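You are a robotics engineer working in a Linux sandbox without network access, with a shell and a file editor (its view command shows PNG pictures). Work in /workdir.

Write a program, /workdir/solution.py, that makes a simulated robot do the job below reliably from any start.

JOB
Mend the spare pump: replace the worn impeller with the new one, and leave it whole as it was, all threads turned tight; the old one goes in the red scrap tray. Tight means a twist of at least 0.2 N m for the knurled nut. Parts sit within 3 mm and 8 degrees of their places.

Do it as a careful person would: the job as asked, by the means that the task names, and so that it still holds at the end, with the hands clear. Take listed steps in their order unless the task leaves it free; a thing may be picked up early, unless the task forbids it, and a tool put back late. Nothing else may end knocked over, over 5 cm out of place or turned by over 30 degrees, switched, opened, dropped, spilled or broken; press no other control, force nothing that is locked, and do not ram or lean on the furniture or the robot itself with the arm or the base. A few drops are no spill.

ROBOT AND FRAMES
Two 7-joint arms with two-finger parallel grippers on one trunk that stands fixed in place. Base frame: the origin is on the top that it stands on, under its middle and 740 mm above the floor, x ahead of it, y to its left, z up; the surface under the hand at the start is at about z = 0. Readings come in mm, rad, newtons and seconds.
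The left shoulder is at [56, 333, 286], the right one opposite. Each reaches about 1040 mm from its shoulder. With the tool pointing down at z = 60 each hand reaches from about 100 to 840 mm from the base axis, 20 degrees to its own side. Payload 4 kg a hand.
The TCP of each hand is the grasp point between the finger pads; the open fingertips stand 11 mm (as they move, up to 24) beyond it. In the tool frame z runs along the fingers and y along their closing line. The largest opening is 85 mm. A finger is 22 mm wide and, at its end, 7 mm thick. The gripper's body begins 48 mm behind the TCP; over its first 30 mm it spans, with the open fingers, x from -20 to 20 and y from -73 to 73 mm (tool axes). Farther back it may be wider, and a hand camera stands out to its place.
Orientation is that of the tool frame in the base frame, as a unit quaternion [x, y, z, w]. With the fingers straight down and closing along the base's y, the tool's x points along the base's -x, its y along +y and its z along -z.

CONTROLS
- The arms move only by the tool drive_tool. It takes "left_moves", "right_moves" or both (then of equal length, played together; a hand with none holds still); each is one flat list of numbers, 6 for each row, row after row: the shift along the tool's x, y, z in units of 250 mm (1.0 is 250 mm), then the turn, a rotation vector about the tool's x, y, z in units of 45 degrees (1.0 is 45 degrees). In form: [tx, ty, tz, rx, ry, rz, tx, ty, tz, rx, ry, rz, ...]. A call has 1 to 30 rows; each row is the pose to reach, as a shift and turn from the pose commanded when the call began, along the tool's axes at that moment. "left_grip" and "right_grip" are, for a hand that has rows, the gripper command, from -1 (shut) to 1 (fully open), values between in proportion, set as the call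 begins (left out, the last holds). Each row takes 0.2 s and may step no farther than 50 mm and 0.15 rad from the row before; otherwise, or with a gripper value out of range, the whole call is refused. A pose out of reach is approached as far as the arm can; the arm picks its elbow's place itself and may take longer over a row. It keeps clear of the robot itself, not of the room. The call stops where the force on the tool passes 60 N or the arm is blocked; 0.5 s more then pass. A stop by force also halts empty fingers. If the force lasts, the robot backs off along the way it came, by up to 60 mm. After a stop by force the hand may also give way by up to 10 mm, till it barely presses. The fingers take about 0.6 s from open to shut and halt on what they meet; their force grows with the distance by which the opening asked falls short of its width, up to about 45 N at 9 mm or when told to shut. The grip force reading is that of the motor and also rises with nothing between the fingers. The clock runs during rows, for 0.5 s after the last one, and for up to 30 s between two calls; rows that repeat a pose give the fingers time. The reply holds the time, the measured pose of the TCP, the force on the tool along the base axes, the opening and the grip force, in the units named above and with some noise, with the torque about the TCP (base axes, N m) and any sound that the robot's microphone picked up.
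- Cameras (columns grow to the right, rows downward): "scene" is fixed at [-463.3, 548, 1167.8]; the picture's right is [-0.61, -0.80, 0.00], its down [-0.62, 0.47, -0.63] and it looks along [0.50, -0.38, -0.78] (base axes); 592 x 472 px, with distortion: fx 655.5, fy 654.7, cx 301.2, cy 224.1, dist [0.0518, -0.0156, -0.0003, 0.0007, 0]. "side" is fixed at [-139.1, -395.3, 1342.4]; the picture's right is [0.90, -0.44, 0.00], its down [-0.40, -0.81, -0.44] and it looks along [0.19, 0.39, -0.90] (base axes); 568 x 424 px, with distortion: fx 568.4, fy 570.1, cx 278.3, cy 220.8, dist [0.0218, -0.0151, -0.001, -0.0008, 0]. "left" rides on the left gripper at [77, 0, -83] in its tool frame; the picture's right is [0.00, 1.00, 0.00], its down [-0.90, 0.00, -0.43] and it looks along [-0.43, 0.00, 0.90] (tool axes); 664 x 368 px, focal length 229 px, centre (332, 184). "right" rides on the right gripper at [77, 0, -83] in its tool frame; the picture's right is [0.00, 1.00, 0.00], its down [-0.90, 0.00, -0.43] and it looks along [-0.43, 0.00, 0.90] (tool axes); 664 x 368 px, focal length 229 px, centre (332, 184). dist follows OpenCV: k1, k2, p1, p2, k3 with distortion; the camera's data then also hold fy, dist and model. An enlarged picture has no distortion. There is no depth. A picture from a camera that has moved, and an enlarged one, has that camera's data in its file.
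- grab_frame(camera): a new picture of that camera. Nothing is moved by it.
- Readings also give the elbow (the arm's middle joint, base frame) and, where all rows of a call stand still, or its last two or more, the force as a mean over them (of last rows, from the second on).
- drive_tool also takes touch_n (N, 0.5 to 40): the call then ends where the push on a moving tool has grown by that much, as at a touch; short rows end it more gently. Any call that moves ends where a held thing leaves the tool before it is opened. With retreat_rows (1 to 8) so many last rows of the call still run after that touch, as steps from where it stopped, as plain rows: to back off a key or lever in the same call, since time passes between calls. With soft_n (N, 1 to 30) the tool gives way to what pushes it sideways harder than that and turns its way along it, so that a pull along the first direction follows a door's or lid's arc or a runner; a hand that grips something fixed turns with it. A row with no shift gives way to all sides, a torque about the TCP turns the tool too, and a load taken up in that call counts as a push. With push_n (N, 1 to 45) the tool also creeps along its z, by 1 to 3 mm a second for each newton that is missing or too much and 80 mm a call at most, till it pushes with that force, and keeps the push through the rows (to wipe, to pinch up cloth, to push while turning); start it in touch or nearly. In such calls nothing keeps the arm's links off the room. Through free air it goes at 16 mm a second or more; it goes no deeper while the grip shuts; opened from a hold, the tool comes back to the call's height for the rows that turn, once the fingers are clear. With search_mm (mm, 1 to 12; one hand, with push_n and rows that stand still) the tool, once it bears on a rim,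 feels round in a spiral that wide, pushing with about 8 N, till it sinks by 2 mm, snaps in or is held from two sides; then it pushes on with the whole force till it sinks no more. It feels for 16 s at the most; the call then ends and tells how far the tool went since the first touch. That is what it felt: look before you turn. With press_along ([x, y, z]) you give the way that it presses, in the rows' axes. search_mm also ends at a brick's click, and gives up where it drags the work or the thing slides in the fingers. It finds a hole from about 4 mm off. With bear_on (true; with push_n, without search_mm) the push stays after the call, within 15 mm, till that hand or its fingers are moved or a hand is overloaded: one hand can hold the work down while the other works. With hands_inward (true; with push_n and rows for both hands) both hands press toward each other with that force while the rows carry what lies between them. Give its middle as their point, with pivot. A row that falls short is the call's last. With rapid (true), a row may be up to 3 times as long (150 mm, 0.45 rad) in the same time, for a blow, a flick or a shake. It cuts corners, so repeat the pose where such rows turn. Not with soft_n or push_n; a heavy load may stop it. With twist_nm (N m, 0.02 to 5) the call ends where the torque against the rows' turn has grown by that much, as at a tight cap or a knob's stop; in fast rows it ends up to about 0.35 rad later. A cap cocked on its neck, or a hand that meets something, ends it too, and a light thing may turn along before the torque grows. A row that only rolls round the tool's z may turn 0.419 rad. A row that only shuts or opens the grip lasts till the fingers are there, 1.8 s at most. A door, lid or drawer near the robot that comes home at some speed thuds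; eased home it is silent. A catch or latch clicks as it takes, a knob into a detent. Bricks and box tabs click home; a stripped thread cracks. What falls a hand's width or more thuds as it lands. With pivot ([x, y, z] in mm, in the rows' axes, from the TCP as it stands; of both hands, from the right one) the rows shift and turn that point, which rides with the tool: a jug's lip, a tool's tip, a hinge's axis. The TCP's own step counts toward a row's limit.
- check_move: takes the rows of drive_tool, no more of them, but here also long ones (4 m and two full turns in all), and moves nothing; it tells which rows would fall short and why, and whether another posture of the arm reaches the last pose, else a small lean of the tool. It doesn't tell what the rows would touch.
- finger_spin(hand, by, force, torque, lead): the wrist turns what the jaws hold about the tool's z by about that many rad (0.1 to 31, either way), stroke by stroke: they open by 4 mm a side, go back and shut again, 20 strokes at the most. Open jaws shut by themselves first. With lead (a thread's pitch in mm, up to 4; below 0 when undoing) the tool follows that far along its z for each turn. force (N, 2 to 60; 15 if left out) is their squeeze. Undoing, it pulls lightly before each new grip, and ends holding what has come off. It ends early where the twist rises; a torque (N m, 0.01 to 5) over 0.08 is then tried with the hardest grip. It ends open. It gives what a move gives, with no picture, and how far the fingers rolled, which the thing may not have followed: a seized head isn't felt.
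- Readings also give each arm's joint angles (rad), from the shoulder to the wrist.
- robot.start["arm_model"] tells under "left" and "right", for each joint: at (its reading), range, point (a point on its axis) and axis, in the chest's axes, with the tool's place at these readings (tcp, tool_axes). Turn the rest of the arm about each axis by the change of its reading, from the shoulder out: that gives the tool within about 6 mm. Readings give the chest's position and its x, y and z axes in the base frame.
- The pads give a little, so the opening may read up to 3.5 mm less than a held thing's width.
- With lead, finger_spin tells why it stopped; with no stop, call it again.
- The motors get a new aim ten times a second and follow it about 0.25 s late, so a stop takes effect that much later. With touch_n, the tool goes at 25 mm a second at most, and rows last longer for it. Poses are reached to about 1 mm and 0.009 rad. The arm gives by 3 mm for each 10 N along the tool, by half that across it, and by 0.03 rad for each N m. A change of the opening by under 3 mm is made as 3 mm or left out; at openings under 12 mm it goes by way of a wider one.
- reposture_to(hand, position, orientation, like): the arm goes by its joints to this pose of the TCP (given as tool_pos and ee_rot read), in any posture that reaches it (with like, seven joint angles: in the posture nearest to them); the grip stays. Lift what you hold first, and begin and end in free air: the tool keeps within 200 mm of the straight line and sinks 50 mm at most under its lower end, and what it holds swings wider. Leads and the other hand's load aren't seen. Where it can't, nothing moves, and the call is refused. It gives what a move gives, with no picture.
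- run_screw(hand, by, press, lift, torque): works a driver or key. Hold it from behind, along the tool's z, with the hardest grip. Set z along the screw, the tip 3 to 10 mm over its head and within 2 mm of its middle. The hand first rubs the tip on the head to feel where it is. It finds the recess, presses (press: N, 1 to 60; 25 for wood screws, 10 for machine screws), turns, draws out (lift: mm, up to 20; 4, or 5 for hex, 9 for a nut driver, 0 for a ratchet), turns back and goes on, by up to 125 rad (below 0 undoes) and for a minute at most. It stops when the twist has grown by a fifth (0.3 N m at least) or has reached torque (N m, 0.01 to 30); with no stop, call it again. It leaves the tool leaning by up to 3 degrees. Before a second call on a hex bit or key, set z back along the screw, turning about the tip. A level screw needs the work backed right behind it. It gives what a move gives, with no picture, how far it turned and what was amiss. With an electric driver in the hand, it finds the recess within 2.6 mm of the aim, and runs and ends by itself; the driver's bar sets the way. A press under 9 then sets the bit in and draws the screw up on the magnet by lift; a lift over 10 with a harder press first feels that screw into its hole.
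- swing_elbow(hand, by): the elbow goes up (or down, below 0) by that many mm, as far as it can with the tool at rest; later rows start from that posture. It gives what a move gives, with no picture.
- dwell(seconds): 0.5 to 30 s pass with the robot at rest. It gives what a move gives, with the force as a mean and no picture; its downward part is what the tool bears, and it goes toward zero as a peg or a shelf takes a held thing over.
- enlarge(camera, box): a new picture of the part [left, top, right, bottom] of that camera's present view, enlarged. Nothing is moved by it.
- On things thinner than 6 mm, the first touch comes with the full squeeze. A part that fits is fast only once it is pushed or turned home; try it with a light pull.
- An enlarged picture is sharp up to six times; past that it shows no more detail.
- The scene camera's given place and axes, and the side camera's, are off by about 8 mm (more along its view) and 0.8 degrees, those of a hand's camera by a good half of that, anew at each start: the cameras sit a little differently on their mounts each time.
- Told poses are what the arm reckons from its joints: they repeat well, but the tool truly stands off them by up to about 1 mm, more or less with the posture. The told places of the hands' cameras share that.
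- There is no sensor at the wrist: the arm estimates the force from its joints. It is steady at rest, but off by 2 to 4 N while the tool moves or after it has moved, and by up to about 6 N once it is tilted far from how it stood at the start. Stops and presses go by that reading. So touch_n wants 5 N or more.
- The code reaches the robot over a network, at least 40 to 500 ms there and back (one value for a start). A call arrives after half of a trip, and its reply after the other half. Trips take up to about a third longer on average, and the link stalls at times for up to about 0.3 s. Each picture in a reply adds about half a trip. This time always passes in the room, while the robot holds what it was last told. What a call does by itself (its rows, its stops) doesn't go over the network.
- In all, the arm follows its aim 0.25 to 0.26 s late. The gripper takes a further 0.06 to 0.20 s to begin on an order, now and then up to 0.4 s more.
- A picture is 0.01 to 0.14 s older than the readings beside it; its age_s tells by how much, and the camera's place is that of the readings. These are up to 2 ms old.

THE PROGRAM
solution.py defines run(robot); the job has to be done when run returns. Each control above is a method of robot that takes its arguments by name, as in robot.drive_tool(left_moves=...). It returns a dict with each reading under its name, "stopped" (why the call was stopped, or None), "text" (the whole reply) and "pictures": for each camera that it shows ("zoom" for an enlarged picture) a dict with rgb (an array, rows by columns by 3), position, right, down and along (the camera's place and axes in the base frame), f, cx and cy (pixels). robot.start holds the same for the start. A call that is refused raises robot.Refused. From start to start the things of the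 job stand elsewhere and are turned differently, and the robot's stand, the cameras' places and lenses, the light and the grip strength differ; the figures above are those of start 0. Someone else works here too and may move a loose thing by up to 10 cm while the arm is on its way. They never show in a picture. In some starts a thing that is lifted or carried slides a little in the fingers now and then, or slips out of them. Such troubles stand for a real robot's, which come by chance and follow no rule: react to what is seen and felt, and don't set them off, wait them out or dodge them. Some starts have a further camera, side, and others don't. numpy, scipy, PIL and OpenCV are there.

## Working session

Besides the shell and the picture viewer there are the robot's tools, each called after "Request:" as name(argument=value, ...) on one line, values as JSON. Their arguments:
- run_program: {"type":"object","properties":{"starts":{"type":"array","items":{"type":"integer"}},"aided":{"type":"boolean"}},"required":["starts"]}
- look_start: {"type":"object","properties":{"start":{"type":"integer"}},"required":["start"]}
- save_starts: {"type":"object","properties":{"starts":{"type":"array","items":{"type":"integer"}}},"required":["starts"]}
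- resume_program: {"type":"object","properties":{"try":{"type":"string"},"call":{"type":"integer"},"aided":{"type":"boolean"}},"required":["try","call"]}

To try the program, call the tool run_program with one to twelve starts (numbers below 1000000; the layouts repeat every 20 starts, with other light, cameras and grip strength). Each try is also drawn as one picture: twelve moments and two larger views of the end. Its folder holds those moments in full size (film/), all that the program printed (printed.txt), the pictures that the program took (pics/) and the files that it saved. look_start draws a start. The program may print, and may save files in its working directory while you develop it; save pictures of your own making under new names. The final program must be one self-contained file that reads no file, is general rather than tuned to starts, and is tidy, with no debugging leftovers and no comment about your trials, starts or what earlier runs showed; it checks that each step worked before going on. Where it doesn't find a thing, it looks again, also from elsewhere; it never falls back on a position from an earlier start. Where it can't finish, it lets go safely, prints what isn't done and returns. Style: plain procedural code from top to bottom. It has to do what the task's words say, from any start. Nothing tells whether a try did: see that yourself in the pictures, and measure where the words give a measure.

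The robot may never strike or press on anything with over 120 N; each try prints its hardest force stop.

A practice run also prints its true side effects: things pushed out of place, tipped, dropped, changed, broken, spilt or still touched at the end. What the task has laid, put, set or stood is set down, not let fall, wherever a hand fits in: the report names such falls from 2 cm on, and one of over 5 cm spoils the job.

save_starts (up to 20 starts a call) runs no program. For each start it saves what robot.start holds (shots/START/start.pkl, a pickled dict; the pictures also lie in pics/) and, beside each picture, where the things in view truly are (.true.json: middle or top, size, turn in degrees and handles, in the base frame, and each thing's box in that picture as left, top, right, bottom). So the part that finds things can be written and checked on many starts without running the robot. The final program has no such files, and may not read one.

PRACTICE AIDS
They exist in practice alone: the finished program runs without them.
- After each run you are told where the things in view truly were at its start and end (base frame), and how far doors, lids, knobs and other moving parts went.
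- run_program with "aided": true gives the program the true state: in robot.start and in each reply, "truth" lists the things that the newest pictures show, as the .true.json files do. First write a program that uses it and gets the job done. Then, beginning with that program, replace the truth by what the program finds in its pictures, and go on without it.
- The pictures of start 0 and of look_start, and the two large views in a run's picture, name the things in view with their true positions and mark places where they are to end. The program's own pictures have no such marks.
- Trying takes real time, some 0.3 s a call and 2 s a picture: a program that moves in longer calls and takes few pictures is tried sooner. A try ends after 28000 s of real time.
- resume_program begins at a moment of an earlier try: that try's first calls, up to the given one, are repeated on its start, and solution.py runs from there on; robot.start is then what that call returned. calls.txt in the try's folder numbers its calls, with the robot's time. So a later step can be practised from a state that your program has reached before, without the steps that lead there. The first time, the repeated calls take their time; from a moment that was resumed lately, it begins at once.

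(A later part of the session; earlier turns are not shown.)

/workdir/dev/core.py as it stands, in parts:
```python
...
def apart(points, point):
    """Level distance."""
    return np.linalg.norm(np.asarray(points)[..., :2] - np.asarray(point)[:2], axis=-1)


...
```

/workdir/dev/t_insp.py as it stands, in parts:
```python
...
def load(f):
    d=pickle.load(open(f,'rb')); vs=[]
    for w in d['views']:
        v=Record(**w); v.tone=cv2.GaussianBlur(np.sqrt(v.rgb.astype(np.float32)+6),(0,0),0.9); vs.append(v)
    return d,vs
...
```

```bash
cd /workdir; sed -n 1000,1498p dev/core.py
```

```text
    set_fingers(arm, shape.opening)
    pose = measure(arm, shape, part.pose, 20, 0.4 if shape.tilt else np.pi)
    part.misses.append(arm.yaw)
    if pose is None:
        if in_pump(part) and len(part.misses) % 3:
            return False
        raise Lost(f'the {part.name} is not where it was')
    part.pose, p = pose, grip_point(shape, pose, arm.yaw, lean)
    settle(arm, [*p[:2], carry_height(shape, pose)], within=1.5)
    pose = measure(arm, shape, pose) if go(arm, p, touch_n=10) else None
    if pose is None and shape.tilt and arm.p[2] < p[2] + 8:
        pose = part.pose
    if pose is not None:
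        part.pose = pose
        settle(arm, grip_point(shape, pose, arm.yaw, lean), within=0.6)
        set_fingers(arm, 0)
        note_offset(arm, pose)
        arm.load = part if holds(arm, part) else None
        if arm.load and (on_stud(job, part) or go_to_height(arm, arm.p[2] + 20, touch_n=18)):
            part.misses = []
            return True
        set_fingers(arm, shape.opening)
    go_to_height(arm, carry_height(shape, part.pose))
    return False


def note_offset(arm, pose):
    yaw = measured_yaw(arm)
    arm.offset = np.array([*((pose[:3] - measured(arm)[0]) @ spun(yaw)), pose[3] - yaw])


def load_pose(arm):
    yaw = measured_yaw(arm)
    return np.array([*(measured(arm)[0] + spun(yaw) @ arm.offset[:3]), arm.offset[3] + yaw])


def look_at_load(arm):
    """Measure how the part sits in the fingers now. Its size and its place in the picture
    together tell whether it has slid along them."""
    shape, guess = arm.load.shape, load_pose(arm)
    view = look(arm, guess, shape.radius + 8, shape.height)
    pose, score = fit(view, shape, guess, 8, 0.25, free_height=True)
    for slide in (5, 10):
        slid = fit(view, shape, guess - [0, 0, slide, 0], 8, 0.25, free_height=True)
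        pose, score = slid if slid[1] > score + 0.15 else (pose, score)
    ray = pose[:3] + [0, 0, shape.height] - view.at
    by_size = pose[2] - guess[2]
    by_place = by_size + ray[2] * ((guess - pose)[:2] @ ray[:2]) / (ray[:2] @ ray[:2])
    rise = (by_size - SIZE_BIAS + by_place) / 2
    if score > GOOD_FIT and 2.6 < abs(rise) < 15:
        guess[2] += rise
    pose, score = fit(view, shape, guess, 8, 0.25)
    if score > GOOD_FIT:
        note_offset(arm, pose)


def tcp_for(arm, pose, z):
    """Where the TCP goes to bring the held part over the pose, with its underside at z."""
    return np.array([*pose[:2], z]) - spun(arm.yaw) @ arm.offset[:3]


def lower(arm, pose, near):
    """Bring the held part down till it touches, slowly from the height near on. Gives its height."""
    if go(arm, tcp_for(arm, pose, near), touch_n=10):
        go(arm, tcp_for(arm, pose, pose[2] - 5), step=2.0, touch_n=6)
    if load_pose(arm)[2] > pose[2] + 2.5:
        look_at_load(arm)
    return load_pose(arm)[2]


def let_go(arm):
    part = arm.load
    part.pose = load_pose(arm)
    set_fingers(arm, part.shape.opening)
    go_to_height(arm, CARRY_Z)


def set_down(job, arm, place):
    """Stand the held part on the bench or in the tray."""
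    part = arm.load
    if not hover(job, arm, part, place, arm.lean):
        raise Trouble(f'the {arm.name} hand has no way to put the {part.name} down')
    look_at_load(arm)
    if abs(lower(arm, place, place[2] + 10) - place[2]) > 4.5:
        go_to_height(arm, CARRY_Z)
        return False
    let_go(arm)
    part.pose[2] = place[2]
    return True


def put_aside(job, arm, place=None, grips=None):
    """Stand the held part at the place, or else at a free one that these grips reach."""
    part = arm.load
    for _ in range(4):
        if place is None:
            place = free_place(job, part, grips or [(arm, arm.lean)])
        if set_down(job, arm, place):
            return
        job.bare[apart(MAP, place) < part.shape.radius] = False
        update_clearance(job)
        place = None
    raise Trouble(f'the {part.name} could not be put down')


def lane_rooms(job, part, arm, points, lean, spare=0.0):
    """For each of the lanes, the room for a hand that leans this far over the points. The low things
    and the robot, which keeps clear of itself, may be nearer by spare."""
    rooms = []
    lengths = np.arange(60, 360, 50) if lean > 0.6 else np.array([60] if lean > -0.4 else [-60, -110])
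    for yaw in LANES:
        back = np.array([*heading(yaw), 0])
        wrist = points + back * (WRIST_TO_TCP + FINGERTIP) * np.sin(lean)
        distance = apart(wrist, arm.foot)
        handy = (distance > 240) & (distance < 620) & ((wrist[..., :2] - arm.foot) @ heading(yaw) < 0.2 * distance)
        lane = points[..., None, :] + lengths[:, None] * back
        gaps = np.minimum(room(job, lane, but=[part]), robot_room(job, lane)) + spare
        gaps = np.minimum(gaps, clearance(job, lane)).min(-1)
        rooms.append(handy * np.minimum(gaps, clearance(job, wrist)))
    return np.array(rooms)


def rise_upright(arm, z):
    go_to_height(arm, z)
    arm.lean = 0.0
    go(arm, arm.p)


def set_down_leaning(job, arm, place, lean):
    """Bring the held part down on the bench with the hand leaning this far, and draw the hand back."""
    part = arm.load
    rise_upright(arm, carry_height(part.shape, part.pose))
    travel(job, arm, [*place[:2], arm.p[2]], LANES[lane_rooms(job, part, arm, place[:3], lean).argmax()])
    arm.lean = lean
    along = tool_axes(arm.yaw, lean)[:, 2]
    behind = place[:3] - 15 * along
    if go(arm, behind + [0, 0, 100], touch_n=20) and go(arm, behind + [0, 0, part.shape.height + 10], touch_n=12):
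        go(arm, behind, step=2.0, touch_n=7)
    part.pose = place
    set_fingers(arm, part.shape.opening)
    go(arm, arm.p - 45 * along, touch_n=15)
    rise_upright(arm, CARRY_Z)


def turn_up(job, part):
    """Grip a tipped part across its tilt and stand it on the bench, by up to a quarter turn nearer
    to upright. An upturned plate would fall back from that: it is set down as it is and taken
    again with the hand leaning the other way. A hand without room for the quarter turn comes
    from the other side, turns the part less, and leaves it where both hands reach.
    False if no hand can get to it."""
    tilt = part.shape.tilt
    forward = [TIP_LEAN] + [LEAST_LEAN] * (part.kind is PLATE and tilt > 3) + [min(TIP_LEAN + tilt, MOST_LEAN)]
    backward = [-TIP_LEAN, max(-TIP_LEAN - tilt, LEAST_LEAN)]
    for leans, (arm, _) in product((forward, backward), grips_at(job, part.shape, part.pose, upright=True)):
        lanes = np.min([lane_rooms(job, part, arm, MAP, lean).max(0) for lean in leans[1:]], axis=0)
        takers = job.arms if leans is backward and tilt > 1 else [arm]
        try:
            place = free_place(job, part, [(taker, 0.0) for taker in takers], lanes > 55)
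            grip(job, arm, part, leans[0])
        except Barred:
            continue
        if arm.load and len(leans) == 3:
            set_down_leaning(job, arm, place, leans[0])
            grip(job, arm, part, leans[1], [LANES[lane_rooms(job, part, arm, place[:3], leans[1]).argmax()]])
        if arm.load:
            set_down_leaning(job, arm, place, leans[-1])
        return True
    return False


def draw_out(job, part):
    """Reach into a corner with the hand leaning far over, grip the part as it lies and draw it
    into the open. False if no hand gets hold of it."""
    lanes = [(gap, arm, yaw) for arm in job.arms
             for gap, yaw in zip(lane_rooms(job, part, arm, part.pose[:3], LOW_LEAN, spare=60), LANES) if gap > 55]
    for _, arm, yaw in sorted(lanes, key=itemgetter(0), reverse=True):
        p = grip_point(part.shape, part.pose, yaw, LOW_LEAN)
        back, up = np.array([*heading(yaw), 0]), np.array([0, 0, 1])
        start, mouth, end = p + 140 * back + 110 * up, p + 35 * back + 8 * up, p + 90 * back + 8 * up
        try:
            travel(job, arm, in_reach(arm, start, start[2]), yaw)
        except Barred:
            continue
        set_fingers(arm, part.shape.opening)
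        arm.lean, held = LOW_LEAN, False
        if all(go(arm, stop, touch_n=10) for stop in (start, mouth, p)) or np.linalg.norm(arm.p - p) < 8:
            set_fingers(arm, 0)
            held = reading(arm, 'grip_width') > 5
        if held:
            go(arm, end, touch_n=18)
            go_to_height(arm, p[2] - part.pose[2] - 3, step=2.0, touch_n=7)
            part.pose, part.misses = part.pose + [*(arm.p - p), 0], []
        set_fingers(arm, part.shape.opening)
        if arm.p[2] < start[2] - 20:
            go(arm, arm.p + 35 * back + 8 * up, touch_n=15)
            go(arm, start, touch_n=15)
        rise_upright(arm, start[2])
        if held:
            return True
    return False


def recover(job, part, reason):
    """Find a lost part again and stand it upright."""
    print(f'Searching, since {reason}.')
    for _ in range(14):
        for arm in job.arms:
            if not arm.parked:
                set_fingers(arm, part.shape.opening)
        locate(job, part)
        if not part.shape.tilt:
            return
        ways = (draw_out, turn_up) if len(part.misses) % 3 == 2 else (turn_up, draw_out)
        with suppress(Lost):
            if not any(way(job, part) for way in ways):
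                break
    raise Trouble(f'the {part.name} could not be stood upright')


def pick_up(job, part, goal, upright):
    """Grip the part with a hand that also reaches the goal, handing it over by way of the bench
    if need be. Gives that arm."""
    barred = []
    for _ in range(16):
        here = [(arm, lean) for arm, lean in grips_at(job, part.shape, part.pose, in_pump(part))
                if (arm.name, lean) not in barred]
        there = grips_at(job, part.shape, goal, upright)
        if not in_pump(part) and (not here or len(part.misses) % 4 == 3) and draw_out(job, part):
            barred = []
            continue
        if not here or not there:
            raise Trouble(f'the {part.name} or its place is out of reach')
        both = [pair for pair in here if any(pair[0] is arm and pair[1] == lean for arm, lean in there)]
        arm, lean = (both or here)[0]
        place = None if both else free_place(job, part, [here[0], there[0]])
        try:
            grip(job, arm, part, lean)
        except Barred:
            barred.append((arm.name, lean))
        if arm.load and both:
            return arm
        if arm.load:
            put_aside(job, arm, place, [here[0], there[0]])
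            barred = []
    raise Trouble(f'the {part.name} could not be picked up')


def take_off(job, part):
    """Take a part off the pump and stand it on the bench."""
    for _ in range(9):
        if not in_pump(part):
            part.place = None
            return
        grips = grips_at(job, part.shape, part.pose, upright=True)[:1]
        if not grips:
            raise Trouble(f'the {part.name} is out of reach')
        arm = grips[0][0]
        if (part.place is None or not reaches(arm, part.place, part.shape.hold - 15)
                or room(job, part.place, but=[part]) < part.shape.radius + 10):
            part.place = free_place(job, part, grips)
        try:
            if grip(job, arm, part, 0.0):
                if on_stud(job, part):
                    unscrew(arm, part)
                put_aside(job, arm, part.place)
        except Lost as lost:
            recover(job, part, lost)
    raise Trouble(f'the {part.name} could not be taken off')


def lay_in_tray(job, arm):
    """Carry the held part over the tray, following that if it has been moved, and set it down there."""
    tray, floor = job.tray, np.array([0, 0, TRAY_FLOOR, 0])
    for _ in range(3):
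        before = tray.pose
        hover(job, arm, arm.load, before + floor, arm.lean)
        if not recognise(job, arm, tray, look(arm), before, 120):
            return False
        if apart(before, tray.pose) < 30:
            return set_down(job, arm, (before + tray.pose) / 2 + floor)
    return False


def scrap(job, part):
    """Lay a part in the tray."""
    for _ in range(8):
        try:
            arm = pick_up(job, part, job.tray.pose + [0, 0, TRAY_FLOOR, 0], upright=False)
            laid = lay_in_tray(job, arm) and measure(arm, part.shape, part.pose) is not None
            if arm.load:
                put_aside(job, arm)
            find(job, job.tray)
            if laid and outside(part.pose, TRAY, job.tray.pose) < 8 - part.shape.radius:
                return
        except Lost as lost:
            recover(job, part, lost)
    raise Trouble(f'the {part.name} could not be laid in the tray')


def seen_at(arm, shape, pose):
    """Whether a close picture shows the shape at this pose. Standing higher, it would seem to lie beyond."""
    seen = measure(arm, shape, pose)
    return seen is not None and apart(seen, pose) < 2.5


def has_sunk(arm, goal):
    """Whether the held part is down at its goal. A nut, which would fall if it weren't, has to be seen there."""
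    height = load_pose(arm)[2] - goal[2]
    return height < 5 and seen_at(arm, NUT, goal) if arm.load.shape is NUT else height < 2.5


def insert(job, arm, part, goal):
    """Lower the held part to its goal in the pump. False if it doesn't go home."""
    shape, yaws = part.shape, None
    if shape is not NUT:
        yaws = goal[3] - arm.offset[3] + (shape.period or 0.5) * np.array([0, 1, -1, 2])
    if shape is IMPELLER:
        yaws = sorted(yaws, key=lambda yaw: abs(wrap(yaw - easy_yaw(arm, goal))))
    if not hover(job, arm, part, goal, yaws=yaws):
        return False
    for _ in range(3):
        look_at_load(arm)
        go(arm, tcp_for(arm, goal, shape.entry + 6), touch_n=10)
        look_at_load(arm)
        turn = wrap(goal[3] - load_pose(arm)[3], shape.period) if shape.period else 0.0
        if abs(turn) > 0.005:
            go(arm, arm.p, arm.yaw + turn)
        settle(arm, tcp_for(arm, goal, shape.entry))
        lower(arm, goal, shape.entry - 1)
        if has_sunk(arm, goal):
            return True
        drive(arm, np.zeros(3), np.zeros(3), 3, push_n=10, search_mm=4)
        if has_sunk(arm, goal):
            return True
        if not go_to_height(arm, CARRY_Z, touch_n=12) and shape is NUT:
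            return True  # its thread has caught
    return False


def put_in(job, part):
    """Fetch a part from the bench and put it in its place in the pump, a nut on the start of its thread;
    one that isn't right there is taken off first. Gives the arm that did it."""
    for _ in range(8):
        take_off(job, part)
        try:
            arm = pick_up(job, part, home(job.pump.pose, part), upright=True)
            goal = home(arm.pump, part) + [0, 0, THREAD * (part.shape is NUT), 0]
            if not insert(job, arm, part, goal):
                put_aside(job, arm)
                continue
            let_go(arm)
            part.pose = goal
            if seen_at(arm, part.shape, goal):
                return arm
        except Lost as lost:
            recover(job, part, lost)
    raise Trouble(f'the {part.name} could not be put in')


# ---------------------------------------------------------------- the nuts

def stroke_ends(arm):
    """The yaws between which the hand can turn here."""
    turns = np.array([2.5, 2.0, 1.5, 1.0, 0.5])
    return [arm.yaw + next((turn for turn in sign * turns if can_move(arm, (0, 0, 0), turn)), 0) for sign in (-1, 1)]


def regrip(arm, nut, yaw, z):
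    """Turn the open hand back and take the nut again, its underside being at z."""
    roll(arm, yaw)
    settle(arm, np.array([*nut.pose[:2], z + NUT.hold]), within=0.8)
    set_fingers(arm, 0)
    if not holds(arm, nut):
        raise Lost('the nut is not on its stud')


def unscrew(arm, nut):
    """Turn the gripped nut stroke by stroke till it follows a light pull."""
    low, high = stroke_ends(arm)
    middle, turned = arm.yaw, 0.0
    while turned < 80 and high - low > 0.9:
        rise = (high - arm.yaw) / (2 * np.pi) * PITCH
        turned += max(roll(arm, high, rise), 0.5)
        if turned > 25:
            before, z = arm.p[2], measured(arm)[0][2]
            go_to_height(arm, before + 4, step=2.0)
            if measured(arm)[0][2] - z > 2.8:
                arm.load = nut
                note_offset(arm, np.array([*measured(arm)[0] - [0, 0, NUT.hold], 0]))
                go_to_height(arm, CARRY_Z)
                roll(arm, middle)
                return
            go_to_height(arm, before)
        set_fingers(arm, NUT.opening)
        regrip(arm, nut, low, NUT.seat + min(turned / (2 * np.pi) * PITCH, THREAD))
    raise Trouble('a nut does not come off')


def screw_down(arm, nut):
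    """Turn a nut down its thread, then on till it meets the twist with three fresh grips in a row.
    False if it isn't down and tight then."""
    nut.pose = home(arm.pump, nut)
    settle(arm, np.array([*nut.pose[:2], CARRY_Z]), within=1.5)
    if not go(arm, nut.pose[:3] + [0, 0, THREAD + NUT.hold], touch_n=10):
        return False
    low, high = stroke_ends(arm)
    whole, turned, firm = 2 * np.pi * THREAD / PITCH, 0.0, 0
    for _ in range(40):
        seated = turned > whole
        start, end = (low + high) / 2 + np.array([0.7, -0.5]) if seated else (high, low)
        regrip(arm, nut, start, NUT.seat + THREAD * max(1 - turned / whole, 0))
        turned -= roll(arm, end, (end - start) / whole * THREAD, twist_nm=TIGHT if seated else 0.45)
        firm = firm + 1 if seated and arm.reply['stopped'] else 0
        if firm:  # a stop backs off a little
            roll(arm, arm.yaw - 0.35)
        set_fingers(arm, NUT.opening)
        if firm == 3 or turned > whole + 20:
            break
    go_to_height(arm, CARRY_Z)
    pose = measure(arm, NUT, nut.pose, free_height=True)
    return firm == 3 and pose is not None and pose[2] < NUT.seat + 3.5


def fasten(job, nut):
    """Put a nut on its stud and tighten it; one that jams or doesn't take is put on afresh."""
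    for _ in range(3):
        arm = put_in(job, nut)
        try:
            if screw_down(arm, nut):
                return
        except Lost as lost:
            recover(job, nut, lost)
    raise Trouble('a nut could not be turned tight')


# ---------------------------------------------------------------- the job

def make_job(robot):
    """A thing's shape is its kind as it lies now; its place is the spot kept for it on the bench;
    misses are the yaws of the grips that failed in a row."""
    def thing(name, shape, colour=None, stud=None):
        return Record(name=name, kind=shape, shape=shape, colour=colour, stud=stud, pose=None, place=None, misses=[])

    job = Record(robot=robot, arms=[make_arm(robot, name) for name in ('left', 'right')],
                 pump=thing('pump', PUMP), tray=thing('scrap tray', TRAY),
                 cover=thing('pump cover', COVER, GREY), plate=thing('wear plate', PLATE, WHITE),
                 worn=thing('worn impeller', IMPELLER, BROWN), new=thing('new impeller', IMPELLER, BRASS),
                 nuts=[thing('knurled nut', NUT, BRASS, k) for k in range(3)],
                 bare=np.zeros(MAP.shape[:2], bool), checked=np.zeros(MAP.shape[:2], bool),
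                 clearance=np.zeros(MAP.shape[:2]))
    job.parts = [job.cover, job.plate, job.worn, job.new] + job.nuts
    job.things = [job.pump, job.tray] + job.parts
    return job


def mend(job, to_do):
    locate_work(job)
    for part in job.nuts + [job.cover, job.plate]:
        take_off(job, part)
    to_do.pop(0)
    scrap(job, job.worn)
    to_do.pop(0)
    put_in(job, job.new)
    to_do.pop(0)
    put_in(job, job.plate)
    put_in(job, job.cover)
    to_do.pop(0)
    for nut in job.nuts:
        fasten(job, nut)
    to_do.pop(0)


def clear_hands(job):
    """Set down whatever is still held, at a free place or else where it is, and take the hands away."""
    for arm in job.arms:
        if arm.load:
            with suppress(Trouble, job.robot.Refused):
                put_aside(job, arm)
        try:
            if arm.load:
                with suppress(Lost):
                    go_to_height(arm, FINGERTIP, touch_n=8)
            if not arm.parked:
                set_fingers(arm, min(reading(arm, 'grip_width') + 16, 85))
                park(arm)
        except (Trouble, job.robot.Refused) as trouble:
            print(f'The {arm.name} hand could not be cleared: {trouble}')


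def run(robot):
    job = make_job(robot)
    to_do = ['open the pump', 'scrap the worn impeller', 'put in the new impeller',
             'put back the wear plate and the cover', 'tighten the nuts']
    try:
        mend(job, to_do)
    except (Trouble, robot.Refused) as trouble:
        print(f'Stopped: {trouble}')
    clear_hands(job)
    print('Not done: ' + '; '.join(to_do) if to_do else 'The pump is mended.')
```

```bash
cd /workdir; cat dev/hooks.py; cat dev/x_stud.py; cat dev/mk.sh; cat dev/t_falls.py; cat dev/x_c192.py
```

```text
# ======================= development hooks (not part of the final program)
import pickle as _pk, traceback as _tb, copy as _cp
np.set_printoptions(precision=1, suppress=True, linewidth=250, floatmode='fixed')
_D = Record(n=0, truth=[], fits=[], log=open('log.txt', 'w'), depth=0, clock=0, job=None)
def _log(*a):
    print('%4d %6.1f' % (_D.n, _D.clock), ' ' * _D.depth, *a, file=_D.log, flush=True)
def _fmt(p):
    return 'None' if p is None else '[%.1f %.1f %.1f %.1f]' % (*p[:3], np.degrees(wrap(p[3])) if len(p) > 3 else 0)
class _Proxy:
    def __init__(s, r): s._r = r; s.start = r.start; s.Refused = r.Refused
    def __getattr__(s, name):
        def call(**kw):
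            _D.n += 1
            try: rep = getattr(s._r, name)(**kw)
            except s._r.Refused as e:
                _D.n -= 1
                _log('REFUSED', name, str(e)[:200], {k: v for k, v in kw.items() if k in ('hand', 'position')}); raise
            _D.clock = rep.get('clock', _D.clock)
            if rep.get('truth'): _D.truth = rep['truth']
            if name == 'check_move':
                if 'every row is in reach' not in rep['text']: _log('check', rep['text'][:220])
            elif name not in ('enlarge', 'grab_frame'):
                h = kw.get('hand') or ('left' if 'left_moves' in kw else 'right')
                R = Rotation.from_quat(rep[h + '_ee_rot']).as_matrix(); j = rep[h + '_joint angles']
                opt = {k: (round(v, 2) if isinstance(v, float) else v) for k, v in kw.items() if not k.endswith('moves') and k not in ('hand', 'position', 'orientation', 'like')}
                mv = kw.get(h + '_moves')
                extra = {k[:60]: str(v)[:110] for k, v in rep.items() if not k.startswith(('left_', 'right_', 'chest', 'left joints', 'right joints', 'stopped in')) and k not in ('text', 'truth', 'pictures', 'clock', 'stopped')}
                _log('.', h[0], name[:5], (np.r_[np.array(mv[-6:-3]) * 250, mv[-1] * 45] if mv else ''), opt or '', '->', np.array(rep[h + '_tool_pos']), 'y%.1f' % np.degrees(np.arctan2(-R[0, 1], R[1, 1])), 'F', np.array(rep[h + '_ft_force']), 'T%.2f' % rep[h + '_wrist_torque'][2], 'w%.1f' % rep[h + '_grip_width'], 'j%.1f/%.1f' % (j[2], j[6]), (rep['stopped'] or '')[:110], extra or '')
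            return rep
        return call
def _nm(shape): return {56: 'nut', 48: 'cover', 44: 'plate', 32: 'impeller', 0: 'pump'}[getattr(shape, 'seat', 0)]
def _true(shape, pose):
    best = None
    for t in _D.truth:
        if _nm(shape).replace('pump', 'plate') in t['name'] and 'centre' in t:
            c = np.array([*t['centre'][:2], t['foot_top_z'][0], np.radians(t['yaw'] + 90)])
            if shape is COVER: c[:2] += 10 * heading(c[3])
            if best is None or apart(c, pose) < apart(best[0], pose): best = (c, t.get('tilt'))
    return best
_fit = fit
def fit(view, shape, guess, reach, turn=np.pi, free_height=False):
    pose, score = _fit(view, shape, guess, reach, turn, free_height)
    t = _true(shape, pose); e = ''
    if t:
        d = pose - t[0]; d[3] = wrap(d[3], shape.period) if shape.period else 0
        e = 'err %s tilt %s' % (_fmt(d), t[1])
    _log('fit', _nm(shape) + ('/%.1f' % shape.tilt if getattr(shape, 'tilt', 0) else ''), 'guess', _fmt(guess), '->', _fmt(pose), 'score %.2f' % score, 'z' * free_height, e)
    arm = min(_D.job.arms, key=lambda a: np.linalg.norm(measured(a)[0] - view.tool[0]))
    _D.fits.append(dict(n=_D.n, shape=_nm(shape).upper(), model=shape, guess=guess.copy(), reach=reach, turn=turn, free=free_height, pose=pose.copy(), score=score, truth=t, tool=view.tool, opening=view.opening, mount=arm.mount.copy(), wood=arm.wood, held=arm.load is not None))
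    return pose, score
_inspect, _search = best_match, search
def search(views, shapes, guess, reach, turn=np.pi, heights=(0,), count=1):
    if len(views) > 1 or len(shapes) > 1: _D.last = dict(views=[{k: v for k, v in vars(w).items() if k != 'tone'} for w in views], guess=guess, reach=reach, heights=heights)
    return _search(views, shapes, guess, reach, turn, heights, count)
def best_match(job, part, p, reach, heights, z):
    import time; t0 = time.process_time(); _D.last = None
    r = _inspect(job, part, p, reach, heights, z)
    t = r[1] and _true(part.kind, r[2])
    _log('inspect', part.name, np.array(p[:2]), len(heights), '-> %.2f' % r[0], r[1] and '%.1f' % r[1].tilt, _fmt(r[2]), 'true', t and _fmt(t[0]), t and t[1], '%.0fs' % (time.process_time() - t0))
    if _D.last: _pk.dump(dict(_D.last, part=[i for i, q in enumerate(job.parts) if q is part][0], poses=[q.pose for q in job.parts], pump=job.pump.pose, truth=_D.truth, wood=[a.wood for a in job.arms]), open('insp_%04d.pkl' % _D.n, 'wb'))
    return r
def _load(path, robot):
    st = _pk.load(open(path, 'rb')); global make_arm
    def make_arm(robot, name):
        a = Record(**[x for x in st['arms'] if x['name'] == name][0]); a.robot = robot; a.load = None; a.reply = robot.start
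        resync(a); a.parked = a.p[2] > 460; a.lean = 0.0
        return a
    job = _make_job(robot); job.bare, job.clearance, job.checked = st['bare'], st['clearance'], st['checked']
    for t, p, q in zip(job.things, st['poses'], st['places']): t.pose, t.place = p, q
    _D.job = job; return job
def _traced(name):
    f = globals()[name]
    def g(*a, **k):
        _log('>', name, *[x.name if hasattr(x, 'name') else _fmt(x) if isinstance(x, np.ndarray) and x.ndim == 1 and len(x) > 2 else x if isinstance(x, (float, int)) else '' for x in a])
        _D.depth += 1
        try: r = f(*a, **k)
        except Exception as e:
            _log('!', name, repr(e)[:150]); raise
        finally: _D.depth -= 1
        if r is not None: _log('<', name, r.name if hasattr(r, 'name') else _fmt(r) if isinstance(r, np.ndarray) else r)
        if name == 'calibrate': _log('mount', a[1].mount[:3], np.degrees(a[1].mount[3:]), 'pump', _fmt(a[1].pump))
        if name == 'look_at_load': _log('offset', _fmt(a[0].offset))
        if name in ('locate_work', 'take_off', 'scrap', 'put_in', 'fasten'): _save(name)
        return r
    globals()[name] = g
def _save(tag):
    j = _D.job
    _pk.dump(_D.fits, open('fits.pkl', 'wb'))
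    st = dict(n=_D.n, bare=j.bare, clearance=j.clearance, checked=j.checked, poses=[t.pose for t in j.things], places=[t.place for t in j.things],
              arms=[{k: v for k, v in vars(a).items() if k not in ('robot', 'load')} for a in j.arms])
    _pk.dump(st, open('state_%04d_%s.pkl' % (_D.n, tag), 'wb'))
for _n in 'locate_work calibrate find recognise free_place grip look_at_load set_down recover pick_up take_off scrap insert put_in unscrew screw_down fasten see_tray lower lay_in_tray locate turn_up draw_out has_sunk'.split():
    if _n in globals(): _traced(_n)
_make_job = make_job
def make_job(robot):
    _D.job = _make_job(robot); return _D.job
_run = run
def run(robot):
    try: _run(_Proxy(robot))
    except Exception:
        _log(_tb.format_exc()); print(_tb.format_exc()[-160:])
    finally:
        if _D.job: _save('end')
        print('calls', _D.n, 'clock', _D.clock)
def _trial(job, part, rng):
    try:
        arm = pick_up(job, part, home(job.pump.pose, part), upright=True)
        goal = home(arm.pump, part)
        off = rng.uniform(0, 1) * 16 * heading(rng.uniform(0, 7))
        z = rng.choice([CARRY_Z, CARRY_Z, rng.uniform(104, CARRY_Z)])
        travel(job, arm, [*(goal[:2] + off), CARRY_Z], easy_yaw(arm, goal) + rng.uniform(-1.5, 1.5))
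        go_to_height(arm, z)
        _log('DROP', part.stud, _fmt(arm.p), off)
        go(arm, arm.p, arm.yaw + rng.uniform(-.3, .3), **{arm.name + '_grip': part.shape.opening / 42.5 - 1})
    except Lost as lost:
        recover(job, part, lost)
    _log('FOUND', _fmt(part.pose))
    take_off(job, part)
def mend(job, to_do):
    rng = np.random.default_rng(int(abs(job.robot.start['left_tool_pos'][0] * 10 + job.robot.start['right_tool_pos'][1] * 1000)) + 1)
    locate_work(job)
    for k in rng.permutation(3):
        part = job.nuts[k]
        take_off(job, part)
        for _ in range(3):
            try: _trial(job, part, rng)
            except Trouble as t:
                print('FAIL', t); _log('FAIL', t); clear_hands(job); part.shape = part.kind
                break
#!/bin/sh
cd /workdir && cat dev/core.py dev/hooks.py $@ > solution.py && python3 -c "import ast;ast.parse(open('solution.py').read())"
import sys,glob,re,numpy as np
for d in sorted(glob.glob('/workdir/runs/'+sys.argv[1])):
    L=open(d+'/log.txt').read().split('\n'); print(d.split('/')[-1])
    idx=[i for i,l in enumerate(L) if ' DROP ' in l]+[len(L)]
    for a,b in zip(idx,idx[1:]):
        t=L[a].split(); p=[float(x) for x in re.findall(r'-?\d+\.\d+',L[a].split('DROP')[1])]
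        seg=L[a:b]; end=next((k for k,l in enumerate(seg) if 'FOUND' in l or 'FAIL' in l),len(seg)-1)
        fail=next((l.split('FAIL')[1] for l in seg if 'FAIL' in l),'')
        k=next((k for k,l in enumerate(seg) if '> turn_up' in l or 'FOUND' in l or 'FAIL' in l or '> draw_out' in l),len(seg))
        ins=[re.search(r'-> ([-\d.]+) (\S+) \[(.*?)\] true \[(.*?)\] (\S+)',l) for l in seg[:k] if ' inspect ' in l]
        ins=[m for m in ins if m]
        best=max(ins,key=lambda m:float(m.group(1))) if ins else None
        s=''
        if best:
            q=[float(x) for x in best.group(3).split()]; tr=[float(x) for x in best.group(4).split()]
            s='%s tilt %s at %d %d %d (true %d %d t%s) moved %d'%(best.group(1),best.group(2),*q[:3],*tr[:2],best.group(5),np.hypot(q[0]-p[0],q[1]-p[1]))
        ev=''.join('T' if '> turn_up' in l else 'D' if '> draw_out' in l else 'd' if '< draw_out True' in l else '' for l in seg)
        print('  n%s stud %s z%d off %d'%(t[0],t[3],p[2],np.hypot(*p[-2:])),s,'looks',len(ins),ev,fail)
def make_job(robot): return _load('/workdir/runs/051_start192/state_0253_end.pkl', robot)
def mend(job, to_do):
    part = job.nuts[1]; _log([_fmt(n.pose) for n in job.nuts])
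    recover(job, part, 'test'); pick_up(job, part, home(job.pump.pose, part), True)
```

```bash
cd /workdir; python3 dev/t_falls.py '054_*' | cut -c1-200; ls runs | tail -20
```

```text
054_start181
  n168 stud 2 z138 off 7 0.74 tilt 3.1 at 348 157 0 (true 348 157 t171) moved 155 looks 4 TT  the knurled nut is nowhere to be seen
  n737 stud 0 z138 off 7 0.66 tilt 1.6 at 340 308 0 (true 341 305 t90) moved 164 looks 5 TTDTT 
  n937 stud 0 z138 off 13 0.70 tilt 3.1 at 342 275 0 (true 342 274 t167) moved 144 looks 4 TTT 
  n1127 stud 0 z138 off 0 0.77 tilt 0.0 at 186 247 60 (true 187 247 t0) moved 0 looks 4  
  n1352 stud 1 z138 off 0 0.27 tilt 0.7 at 61 111 0 (true 285 -90 t0) moved 99 looks 15   the knurled nut is nowhere to be seen
054_start182
  n157 stud 0 z138 off 8 0.90 tilt 0.0 at 231 -94 0 (true 230 -94 t180) moved 77 looks 2 T 
  n228 stud 0 z138 off 6 0.90 tilt 0.0 at 347 -117 0 (true 346 -116 t0) moved 64 looks 2  
  n259 stud 0 z138 off 4 0.87 tilt 0.0 at 360 -74 0 (true 360 -73 t180) moved 104 looks 2 TT 
  n439 stud 2 z133 off 1 0.80 tilt 0.0 at 287 -247 64 (true 287 -247 t0) moved 2 looks 3  
  n524 stud 2 z138 off 4 0.89 tilt 0.0 at 275 -234 56 (true 274 -234 t0) moved 13 looks 3  
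  n591 stud 2 z138 off 0 0.79 tilt 0.0 at 287 -247 64 (true 287 -247 t0) moved 0 looks 3  
  n746 stud 1 z138 off 10 0.52 tilt 1.6 at 178 -140 0 (true 178 -141 t90) moved 57 looks 4 T 
  n835 stud 1 z138 off 6 0.71 tilt 3.1 at 119 -317 0 (true 118 -319 t180) moved 144 looks 1 TD  the knurled nut could not be stood upright
054_start185
  n142 stud 0 z138 off 15 0.71 tilt 1.6 at 299 283 0 (true 299 282 t90) moved 63 looks 2 TT 
  n257 stud 0 z138 off 2 0.81 tilt 0.0 at 302 356 0 (true 302 357 t180) moved 124 looks 2 TD  the knurled nut could not be stood upright
  n368 stud 1 z104 off 6 0.71 tilt 0.7 at 165 188 56 (true 164 189 t52) moved 10 looks 3 TTT 
  n515 stud 1 z138 off 14 0.56 tilt 1.6 at 66 271 0 (true 64 271 t90) moved 100 looks 1 TD  the knurled nut could not be stood upright
  n647 stud 2 z138 off 4 0.68 tilt 1.6 at 226 169 56 (true 226 171 t90) moved 17 looks 3 TTDdT 
  n822 stud 2 z138 off 10 0.44 tilt 0.0 at 376 41 0 (true 376 42 t90) moved 173 looks 17   the knurled nut is nowhere to be seen
054_start187
  n172 stud 1 z138 off 0 0.86 tilt 0.0 at 213 142 0 (true 214 143 t180) moved 48 looks 2 TTDTTTDTTTDTTTDTTT  the knurled nut could not be stood upright
  n835 stud 0 z138 off 7 0.42 tilt 1.6 at 765 183 4 (true 276 82 t0) moved 429 looks 21 TD  the knurled nut could not be stood upright
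  n1115 stud 2 z121 off 5 0.68 tilt 1.6 at 667 376 0 (true 668 376 t90) moved 483 looks 18 T 
  n1333 stud 2 z138 off 0 0.80 tilt 0.0 at 171 -20 0 (true 170 -20 t180) moved 145 looks 2 T 
  n1401 stud 2 z134 off 0 0.84 tilt 0.0 at 276 81 64 (true 276 82 t0) moved 0 looks 4 T 
054_start192
  n279 stud 2 z138 off 9 0.84 tilt 0.0 at 185 53 0 (true 185 54 t0) moved 151 looks 7 DDDD  the knurled nut could not be picked up
  n512 stud 0 z138 off 15 0.63 tilt 0.7 at 223 291 56 (true 225 292 t52) moved 0 looks 4 T 
  n605 stud 0 z138 off 1 0.84 tilt 0.0 at 237 295 64 (true 237 297 t0) moved 0 looks 4  
  n700 stud 0 z138 off 0 0.76 tilt 0.7 at 307 333 0 (true 307 333 t40) moved 79 looks 2 TD  the knurled nut could not be stood upright
054_start194
  n164 stud 0 z138 off 13 0.57 tilt 3.1 at 539 399 0 (true 539 399 t180) moved 423 looks 13 TDdTT 
  n406 stud 0 z138 off 1 0.57 tilt 0.0 at 254 206 0 (true 253 204 t180) moved 108 looks 19  
  n611 stud 0 z138 off 2 0.33 tilt 0.7 at 272 207 0 (true 156 50 t0) moved 116 looks 19   the knurled nut is nowhere to be seen
  n884 stud 2 z138 off 11 0.90 tilt 0.0 at 212 -139 0 (true 213 -139 t0) moved 150 looks 6  
  n959 stud 2 z138 off 12 0.61 tilt 1.6 at 227 23 56 (true 228 23 t90) moved 11 looks 3 TTT 
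  n1120 stud 2 z138 off 6 0.28 tilt 1.6 at 280 232 0 (true 156 50 t0) moved 235 looks 18   the knurled nut is nowhere to be seen
  n1384 stud 1 z138 off 7 0.80 tilt 0.0 at 170 119 0 (true 170 120 t0) moved 64 looks 2  
  n1414 stud 1 z138 off 9 0.59 tilt 1.6 at 410 184 0 (true 410 182 t90) moved 284 looks 10 TT 
  n1594 stud 1 z138 off 9 0.66 tilt 1.6 at 179 41 56 (true 178 41 t90) moved 15 looks 3 TTDTTTDTTTDTT 
050_start408
050_start409
050_start410
050_start411
050_start412
050_start413
050_start414
051_start186
051_start188
051_start192
051_start194
052_start192
053_start192
053_start194
054_start181
054_start182
054_start185
054_start187
054_start192
054_start194
```

```bash
cd /workdir; cat dev/t_insp.py; ls runs/*/insp_*.pkl | wc -l; nproc; grep -h ' inspect ' runs/05[1-4]*/log.txt | awk '{print}' | wc -l; grep -h ' inspect ' runs/054_start181/log.txt | cut -c1-170 | head -50
```

```text
from replay import *
def load(f):
    d=pickle.load(open(f,'rb')); vs=[]
    for w in d['views']:
        v=Record(**w); v.tone=cv2.GaussianBlur(np.sqrt(v.rgb.astype(np.float32)+6),(0,0),0.9); vs.append(v)
    return d,vs
def crop(v,shape,pose,text,half=45):
    k=4; c=project(v,pose[:3]+[0,0,shape.height/2]); r=int(max(half,shape.radius*1.7/pixel_size(v,pose)))
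    M=np.array([[150/r,0,150-c[0]*150/r],[0,150/r,150-c[1]*150/r]])
    w=Record(**vars(v)); w.rgb=cv2.warpAffine(v.rgb,M,(300,300),flags=cv2.INTER_CUBIC); w.f=v.f*150/r; w.centre=(v.centre-.5)*150/r+M[:,2]+.5
    return overlay(w,shape,[pose],text)
if __name__=='__main__':
    if os.path.exists('/workdir/view/s.png'): os.remove('/workdir/view/s.png')
    rows=[]
    for f in sys.argv[1:]:
        d,vs=load(f); base=[COVER,PLATE,IMPELLER,IMPELLER,NUT,NUT,NUT][d['part']]; row=[]
        for sh in attitudes(base):
            m,step=search(vs,[sh],d['guess'],d['reach'],heights=d['heights'],count=3)
            t=min([t for t in d['truth'] if ['cover','plate','impeller','impeller','nut','nut','nut'][d['part']] in t['name']],key=lambda t:apart(t['centre'],d['guess']))
            p=min([p for _,p in m[:3]],key=lambda p:apart(p,t['centre'])>15)
            ps=[refine(v,sh,p,step) for v in vs]; sc=[agreement(v,sh,q) for v,q in zip(vs,ps)]
            print('%.1f'%sh.tilt,np.round(sc,2).tolist(),'spread %.1f'%np.std(ps,axis=0)[:2].max(),'common',np.round([agreement(v,sh,np.mean(ps,0)) for v in vs],2).tolist(),np.mean(ps,0),t['centre'],t['tilt'])
            row.append(crop(vs[0],sh,ps[0],'%.1f %.2f'%(sh.tilt,np.mean(sc)),20))
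        rows.append(np.hstack(row))
    cv2.imwrite('/workdir/view/s.png',np.vstack(rows)[...,::-1])
1780
2
510
 150  363.9     inspect knurled nut [255.9 -56.3] 1 -> 0.89 0.0 [255.3 -55.7 -0.0 -164.3] true [256.0 -56.0 0.0 101.0] 0 6s
 157  399.8     inspect knurled nut [255.3 -55.7] 3 -> 0.69 0.0 [255.8 -56.1 -0.0 -164.3] true [256.0 -56.0 0.0 101.0] 0 4s
 179  450.9    inspect knurled nut [192.5 158.9] 1 -> 0.05 1.6 [121.3 135.3 0.0 147.9] true [106.0 200.0 56.0 0.0] 0 6s
 188  485.6    inspect knurled nut [158.4 200.4] 18 -> 0.16 1.6 [135.7 140.7 32.0 -26.4] true [106.0 200.0 56.0 0.0] 0 32s
 197  544.2    inspect knurled nut [258.4 200.7] 1 -> 0.74 3.1 [348.0 157.3 -0.0 -166.8] true [348.0 157.0 -1.0 56.0] 171 6s
 200  566.1    inspect knurled nut [348.0 157.3] 3 -> 0.62 3.1 [348.8 157.2 -0.0 -166.8] true [348.0 157.0 -1.0 56.0] 171 1s
 228  637.2    inspect knurled nut [351.3 155.5] 1 -> 0.80 0.0 [346.6 223.9 0.0 -166.7] true [347.0 224.0 -1.0 26.0] 170 7s
 231  659.9    inspect knurled nut [346.6 223.9] 3 -> 0.30 1.6 [354.3 227.1 2.0 -156.3] true [347.0 224.0 -1.0 26.0] 170 1s
 240  689.1    inspect knurled nut [158.4 200.4] 18 -> 0.14 1.6 [132.5 143.1 20.0 -29.4] true [106.0 200.0 56.0 0.0] 0 34s
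 249  747.7    inspect knurled nut [258.4 200.7] 1 -> 0.64 0.0 [346.8 223.9 0.0 -166.7] true [347.0 224.0 -1.0 26.0] 170 7s
 252  770.2    inspect knurled nut [346.8 223.9] 3 -> 0.30 1.6 [353.6 226.4 2.0 -159.4] true [347.0 224.0 -1.0 26.0] 170 1s
 266  814.1    inspect knurled nut [458.4 201.4] 1 -> 0.88 0.0 [345.5 222.7 0.0 -166.7] true [347.0 224.0 -1.0 26.0] 170 6s
 269  827.9    inspect knurled nut [345.5 222.7] 3 -> 0.36 0.7 [354.2 221.8 0.0 13.6] true [347.0 224.0 -1.0 26.0] 170 1s
 279  859.9    inspect knurled nut [259.1 -39.3] 1 -> 0.16 1.6 [190.8 -13.0 0.0 -87.8] true [106.0 200.0 56.0 0.0] 0 6s
 288  897.1    inspect knurled nut [459.1 -38.6] 1 -> 0.12 1.6 [393.6 53.1 -0.0 9.9] true [347.0 224.0 -1.0 26.0] 170 6s
 299  931.6    inspect knurled nut [257.6 440.7] 1 -> -0.05 1.6 [349.2 377.0 0.0 -79.8] true [347.0 224.0 -1.0 26.0] 170 6s
 308  973.5    inspect knurled nut [457.6 441.4] 1 -> 0.00 1.6 [350.0 317.7 0.0 -165.2] true [347.0 224.0 -1.0 26.0] 170 6s
 321 1009.2    inspect knurled nut [ 38.4 200.0] 1 -> 0.34 1.6 [61.1 107.6 0.0 -52.8] true [106.0 200.0 56.0 0.0] 0 6s
 327 1040.3    inspect knurled nut [ 61.1 107.6] 3 -> 0.21 0.0 [62.9 115.4 4.0 -166.7] true [106.0 200.0 56.0 0.0] 0 3s
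 336 1064.9    inspect knurled nut [ 39.1 -40.0] 1 -> 0.15 1.6 [63.3 -25.5 -0.0 174.1] true [106.0 200.0 56.0 0.0] 0 6s
 351 1110.2    inspect knurled nut [ 37.6 440.0] 1 -> -0.05 1.6 [102.0 374.8 -0.0 -100.8] true [187.0 247.0 56.0 0.0] 0 6s
 364 1152.4    inspect knurled nut [ 259.9 -279.3] 1 -> -0.10 1.6 [295.4 -379.4 -0.0 -1.8] true [347.0 224.0 -1.0 26.0] 170 5s
 377 1203.5    inspect knurled nut [ 459.9 -278.6] 1 -> 0.05 1.6 [502.2 -269.0 -0.0 152.9] true [347.0 224.0 -1.0 26.0] 170 7s
 388 1241.6    inspect knurled nut [256.8 680.7] 1 -> -0.10 1.6 [210.7 721.3 -0.0 -8.4] true [187.0 247.0 56.0 0.0] 0 5s
 392 1258.1    inspect knurled nut [  39.9 -280.0] 1 -> 0.00 None None true None None 0s
 404 1298.1    inspect knurled nut [456.8 681.4] 1 -> -0.01 1.6 [439.5 632.9 0.0 5.6] true [347.0 224.0 -1.0 26.0] 170 5s
 414 1328.7    inspect knurled nut [ 36.8 680.0] 1 -> -0.14 1.6 [7.7 623.3 0.0 169.9] true [187.0 247.0 56.0 0.0] 0 5s
 437 1385.0    inspect knurled nut [345.7 223.3] 1 -> 0.80 0.0 [345.3 223.3 0.0 14.3] true [347.0 224.0 -1.0 26.0] 170 7s
 439 1395.6    inspect knurled nut [345.3 223.3] 3 -> 0.32 1.6 [352.4 226.1 2.0 -164.3] true [347.0 224.0 -1.0 26.0] 170 1s
 449 1423.8    inspect knurled nut [158.4 200.4] 18 -> 0.18 1.6 [232.1 202.6 16.0 0.7] true [187.0 247.0 56.0 0.0] 0 34s
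 459 1481.6    inspect knurled nut [258.4 200.7] 1 -> 0.60 0.0 [344.6 223.8 -0.0 14.3] true [347.0 224.0 -1.0 26.0] 170 7s
 461 1492.1    inspect knurled nut [344.6 223.8] 3 -> 0.31 1.6 [352.0 225.0 4.0 -165.7] true [347.0 224.0 -1.0 26.0] 170 2s
 471 1527.5    inspect knurled nut [458.4 201.4] 1 -> 0.83 0.0 [345.2 222.5 0.0 14.3] true [347.0 224.0 -1.0 26.0] 170 7s
 474 1542.0    inspect knurled nut [345.2 222.5] 3 -> 0.33 1.6 [351.7 225.1 4.0 -167.7] true [347.0 224.0 -1.0 26.0] 170 1s
 485 1574.1    inspect knurled nut [257.6 440.7] 1 -> -0.04 1.6 [354.2 378.5 0.0 -86.3] true [347.0 224.0 -1.0 26.0] 170 7s
 494 1617.0    inspect knurled nut [457.6 441.4] 1 -> -0.16 1.6 [464.7 553.5 -0.0 96.0] true [347.0 224.0 -1.0 26.0] 170 6s
 505 1651.1    inspect knurled nut [259.1 -39.3] 1 -> 0.13 1.6 [211.5 -105.3 -0.0 178.7] true [106.0 200.0 56.0 0.0] 0 7s
 514 1688.9    inspect knurled nut [459.1 -38.6] 1 -> 0.02 1.6 [400.0 70.6 0.0 11.1] true [347.0 224.0 -1.0 26.0] 170 6s
 525 1720.7    inspect knurled nut [ 38.4 200.0] 1 -> 0.32 1.6 [54.9 138.1 0.0 -157.6] true [106.0 200.0 56.0 0.0] 0 7s
 532 1761.3    inspect knurled nut [ 54.9 138.1] 3 -> 0.17 0.0 [61.3 128.8 2.0 14.3] true [106.0 200.0 56.0 0.0] 0 3s
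 547 1799.3    inspect knurled nut [ 37.6 440.0] 1 -> -0.09 1.6 [19.2 347.6 0.0 -179.1] true [106.0 200.0 56.0 0.0] 0 6s
 560 1833.6    inspect knurled nut [ 39.1 -40.0] 1 -> 0.18 1.6 [63.0 -26.1 0.0 177.9] true [106.0 200.0 56.0 0.0] 0 6s
 573 1873.6    inspect knurled nut [256.8 680.7] 1 -> -0.14 1.6 [300.3 772.9 0.0 -1.5] true [187.0 247.0 56.0 0.0] 0 6s
 582 1916.4    inspect knurled nut [456.8 681.4] 1 -> -0.01 1.6 [439.8 632.6 -0.0 5.2] true [347.0 224.0 -1.0 26.0] 170 6s
 594 1956.1    inspect knurled nut [ 259.9 -279.3] 1 -> -0.19 0.7 [179.7 -158.3 0.0 -84.9] true [106.0 200.0 56.0 0.0] 0 5s
 607 2007.7    inspect knurled nut [ 459.9 -278.6] 1 -> 0.02 1.6 [501.8 -269.5 -0.0 154.9] true [347.0 224.0 -1.0 26.0] 170 7s
 618 2045.5    inspect knurled nut [ 36.8 680.0] 1 -> -0.13 1.6 [7.5 615.8 0.0 171.1] true [187.0 247.0 56.0 0.0] 0 5s
 623 2066.6    inspect knurled nut [  39.9 -280.0] 1 -> 0.00 None None true None None 0s
 748 2302.3    inspect knurled nut [190.3 240.5] 1 -> 0.37 0.7 [66.2 135.5 -0.0 -177.7] true [106.0 200.0 56.0 0.0] 0 7s
 754 2345.4    inspect knurled nut [ 66.2 135.5] 3 -> 0.26 0.0 [61.8 131.5 4.0 -25.6] true [106.0 200.0 56.0 0.0] 0 3s
```

```bash
cd /workdir/dev; cat replay.py | head -40; cat > t_near.py <<'E'
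from t_insp import *
rows=[]
for f in sys.argv[1:]:
    d,vs=load(f)
    t=min([t for t in d['truth'] if 'nut' in t['name']],key=lambda t:apart(t['centre'],d['guess']))
    print(f,len(vs),t['centre'],t['tilt'],t['foot_top_z'],[np.round(v.tool[0]).tolist() for v in vs])
    row=[cv2.resize(v.rgb,(443,245)) for v in vs]
    rows.append(np.hstack(row+[np.zeros((245,443,3),np.uint8)]*(3-len(row))))
cv2.imwrite('/workdir/view/s.png',np.vstack(rows)[...,::-1])
E
python3 t_near.py ../runs/054_start181/insp_0231.pkl ../runs/054_start181/insp_0439.pkl ../runs/054_start181/insp_0228.pkl
```

```text
import sys, glob, json, pickle, os; sys.path.insert(0,'/workdir/dev')
import core; from core import *
from vis import show
np.set_printoptions(precision=1, suppress=True, linewidth=200)
def attitudes(s): return [tipped(s,t) for t in s.tilts]
def rundir(r): return r if os.path.isdir(r) else glob.glob('/workdir/runs/'+r)[0]
def picture(run, n):
    d=rundir(run)
    calls=[int(l.split()[0]) for l in open(d+'/calls.txt') if l.split()[-1]=='enlarge' or 'enlarge' in l]
    files=sorted(glob.glob(d+'/pics/*_zoom.png'),key=lambda f:int(os.path.basename(f).split('_')[0]))
    calls=calls[-len(files):]
    if int(os.path.basename(d.rstrip('/')).split('_')[0])<=16: n-=sum(int(l.split()[0])<n for l in open(d+'/log.txt') if 'REFUSED' in l)
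    if 'locate_work' not in open(d+'/log.txt').read(): n+=max(int(l.split()[0]) for l in open(d+'/calls.txt') if l[0].isdigit())-int(open(d+'/printed.txt').read().split('calls ')[-1].split()[0])
    n=max(c for c in calls if c<=n)
    b=files[calls.index(n)][:-4]
    j=json.load(open(b+'.json')); j['rgb']=cv2.imread(b+'.png')[...,::-1].copy()
    return j
def view_of(run, f): return make_view(picture(run,f['n']), f['mount'], f['tool'], f['opening'])
def fits(run): return pickle.load(open(rundir(run)+'/fits.pkl','rb'))
def overlay(v, shape, poses, text='', gamma=.7):
    im=(255*(v.rgb/255.)**gamma).astype(np.uint8).copy()
    for pose,c in zip(poses,((0,255,0),(255,0,255))):
        E=placed(outline(v,shape,pose),pose)[:,:3]
        for p,ok in zip(project(v,E)-.5,visible(v,E)):
            if np.abs(p).max()<5000: cv2.circle(im,tuple(np.round(p*16).astype(int)),20 if ok else 8,c if ok else (255,0,0),-1,cv2.LINE_AA,4)
    cv2.putText(im,text,(3,16),0,.55,(0,255,255),2); return im
if __name__=='__main__':
    if os.path.exists('/workdir/view/s.png'): os.remove('/workdir/view/s.png')
    ims=[]
    for a in sys.argv[1:]:
        run,ns=a.split(':'); F=fits(run)
        for n in map(int,ns.split(',')):
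            fs=[f for f in F if f['n']==n]
            if not fs:
                im=picture(run,n)['rgb']; cv2.putText(im,'%s %d'%(run,n),(3,16),0,.55,(0,255,255),2); ims.append(im); continue
            f=fs[0]; ims.append(overlay(view_of(run,f),f.get('model') or getattr(core,f['shape']),[f['pose']],'%s %d %.2f'%(run,n,f['score'])))
    show(ims,3,'/workdir/view/s.png')
../runs/054_start181/insp_0231.pkl 1 [347.0, 224.0, 10.0] 170 [-1.0, 20.0] [[297.0, 221.0, 138.0]]
../runs/054_start181/insp_0439.pkl 1 [347.0, 224.0, 10.0] 170 [-1.0, 20.0] [[306.0, 192.0, 138.0]]
../runs/054_start181/insp_0228.pkl 3 [347.0, 224.0, 10.0] 170 [-1.0, 20.0] [[377.0, 198.0, 345.0], [301.0, 156.0, 345.0], [375.0, 111.0, 345.0]]
```

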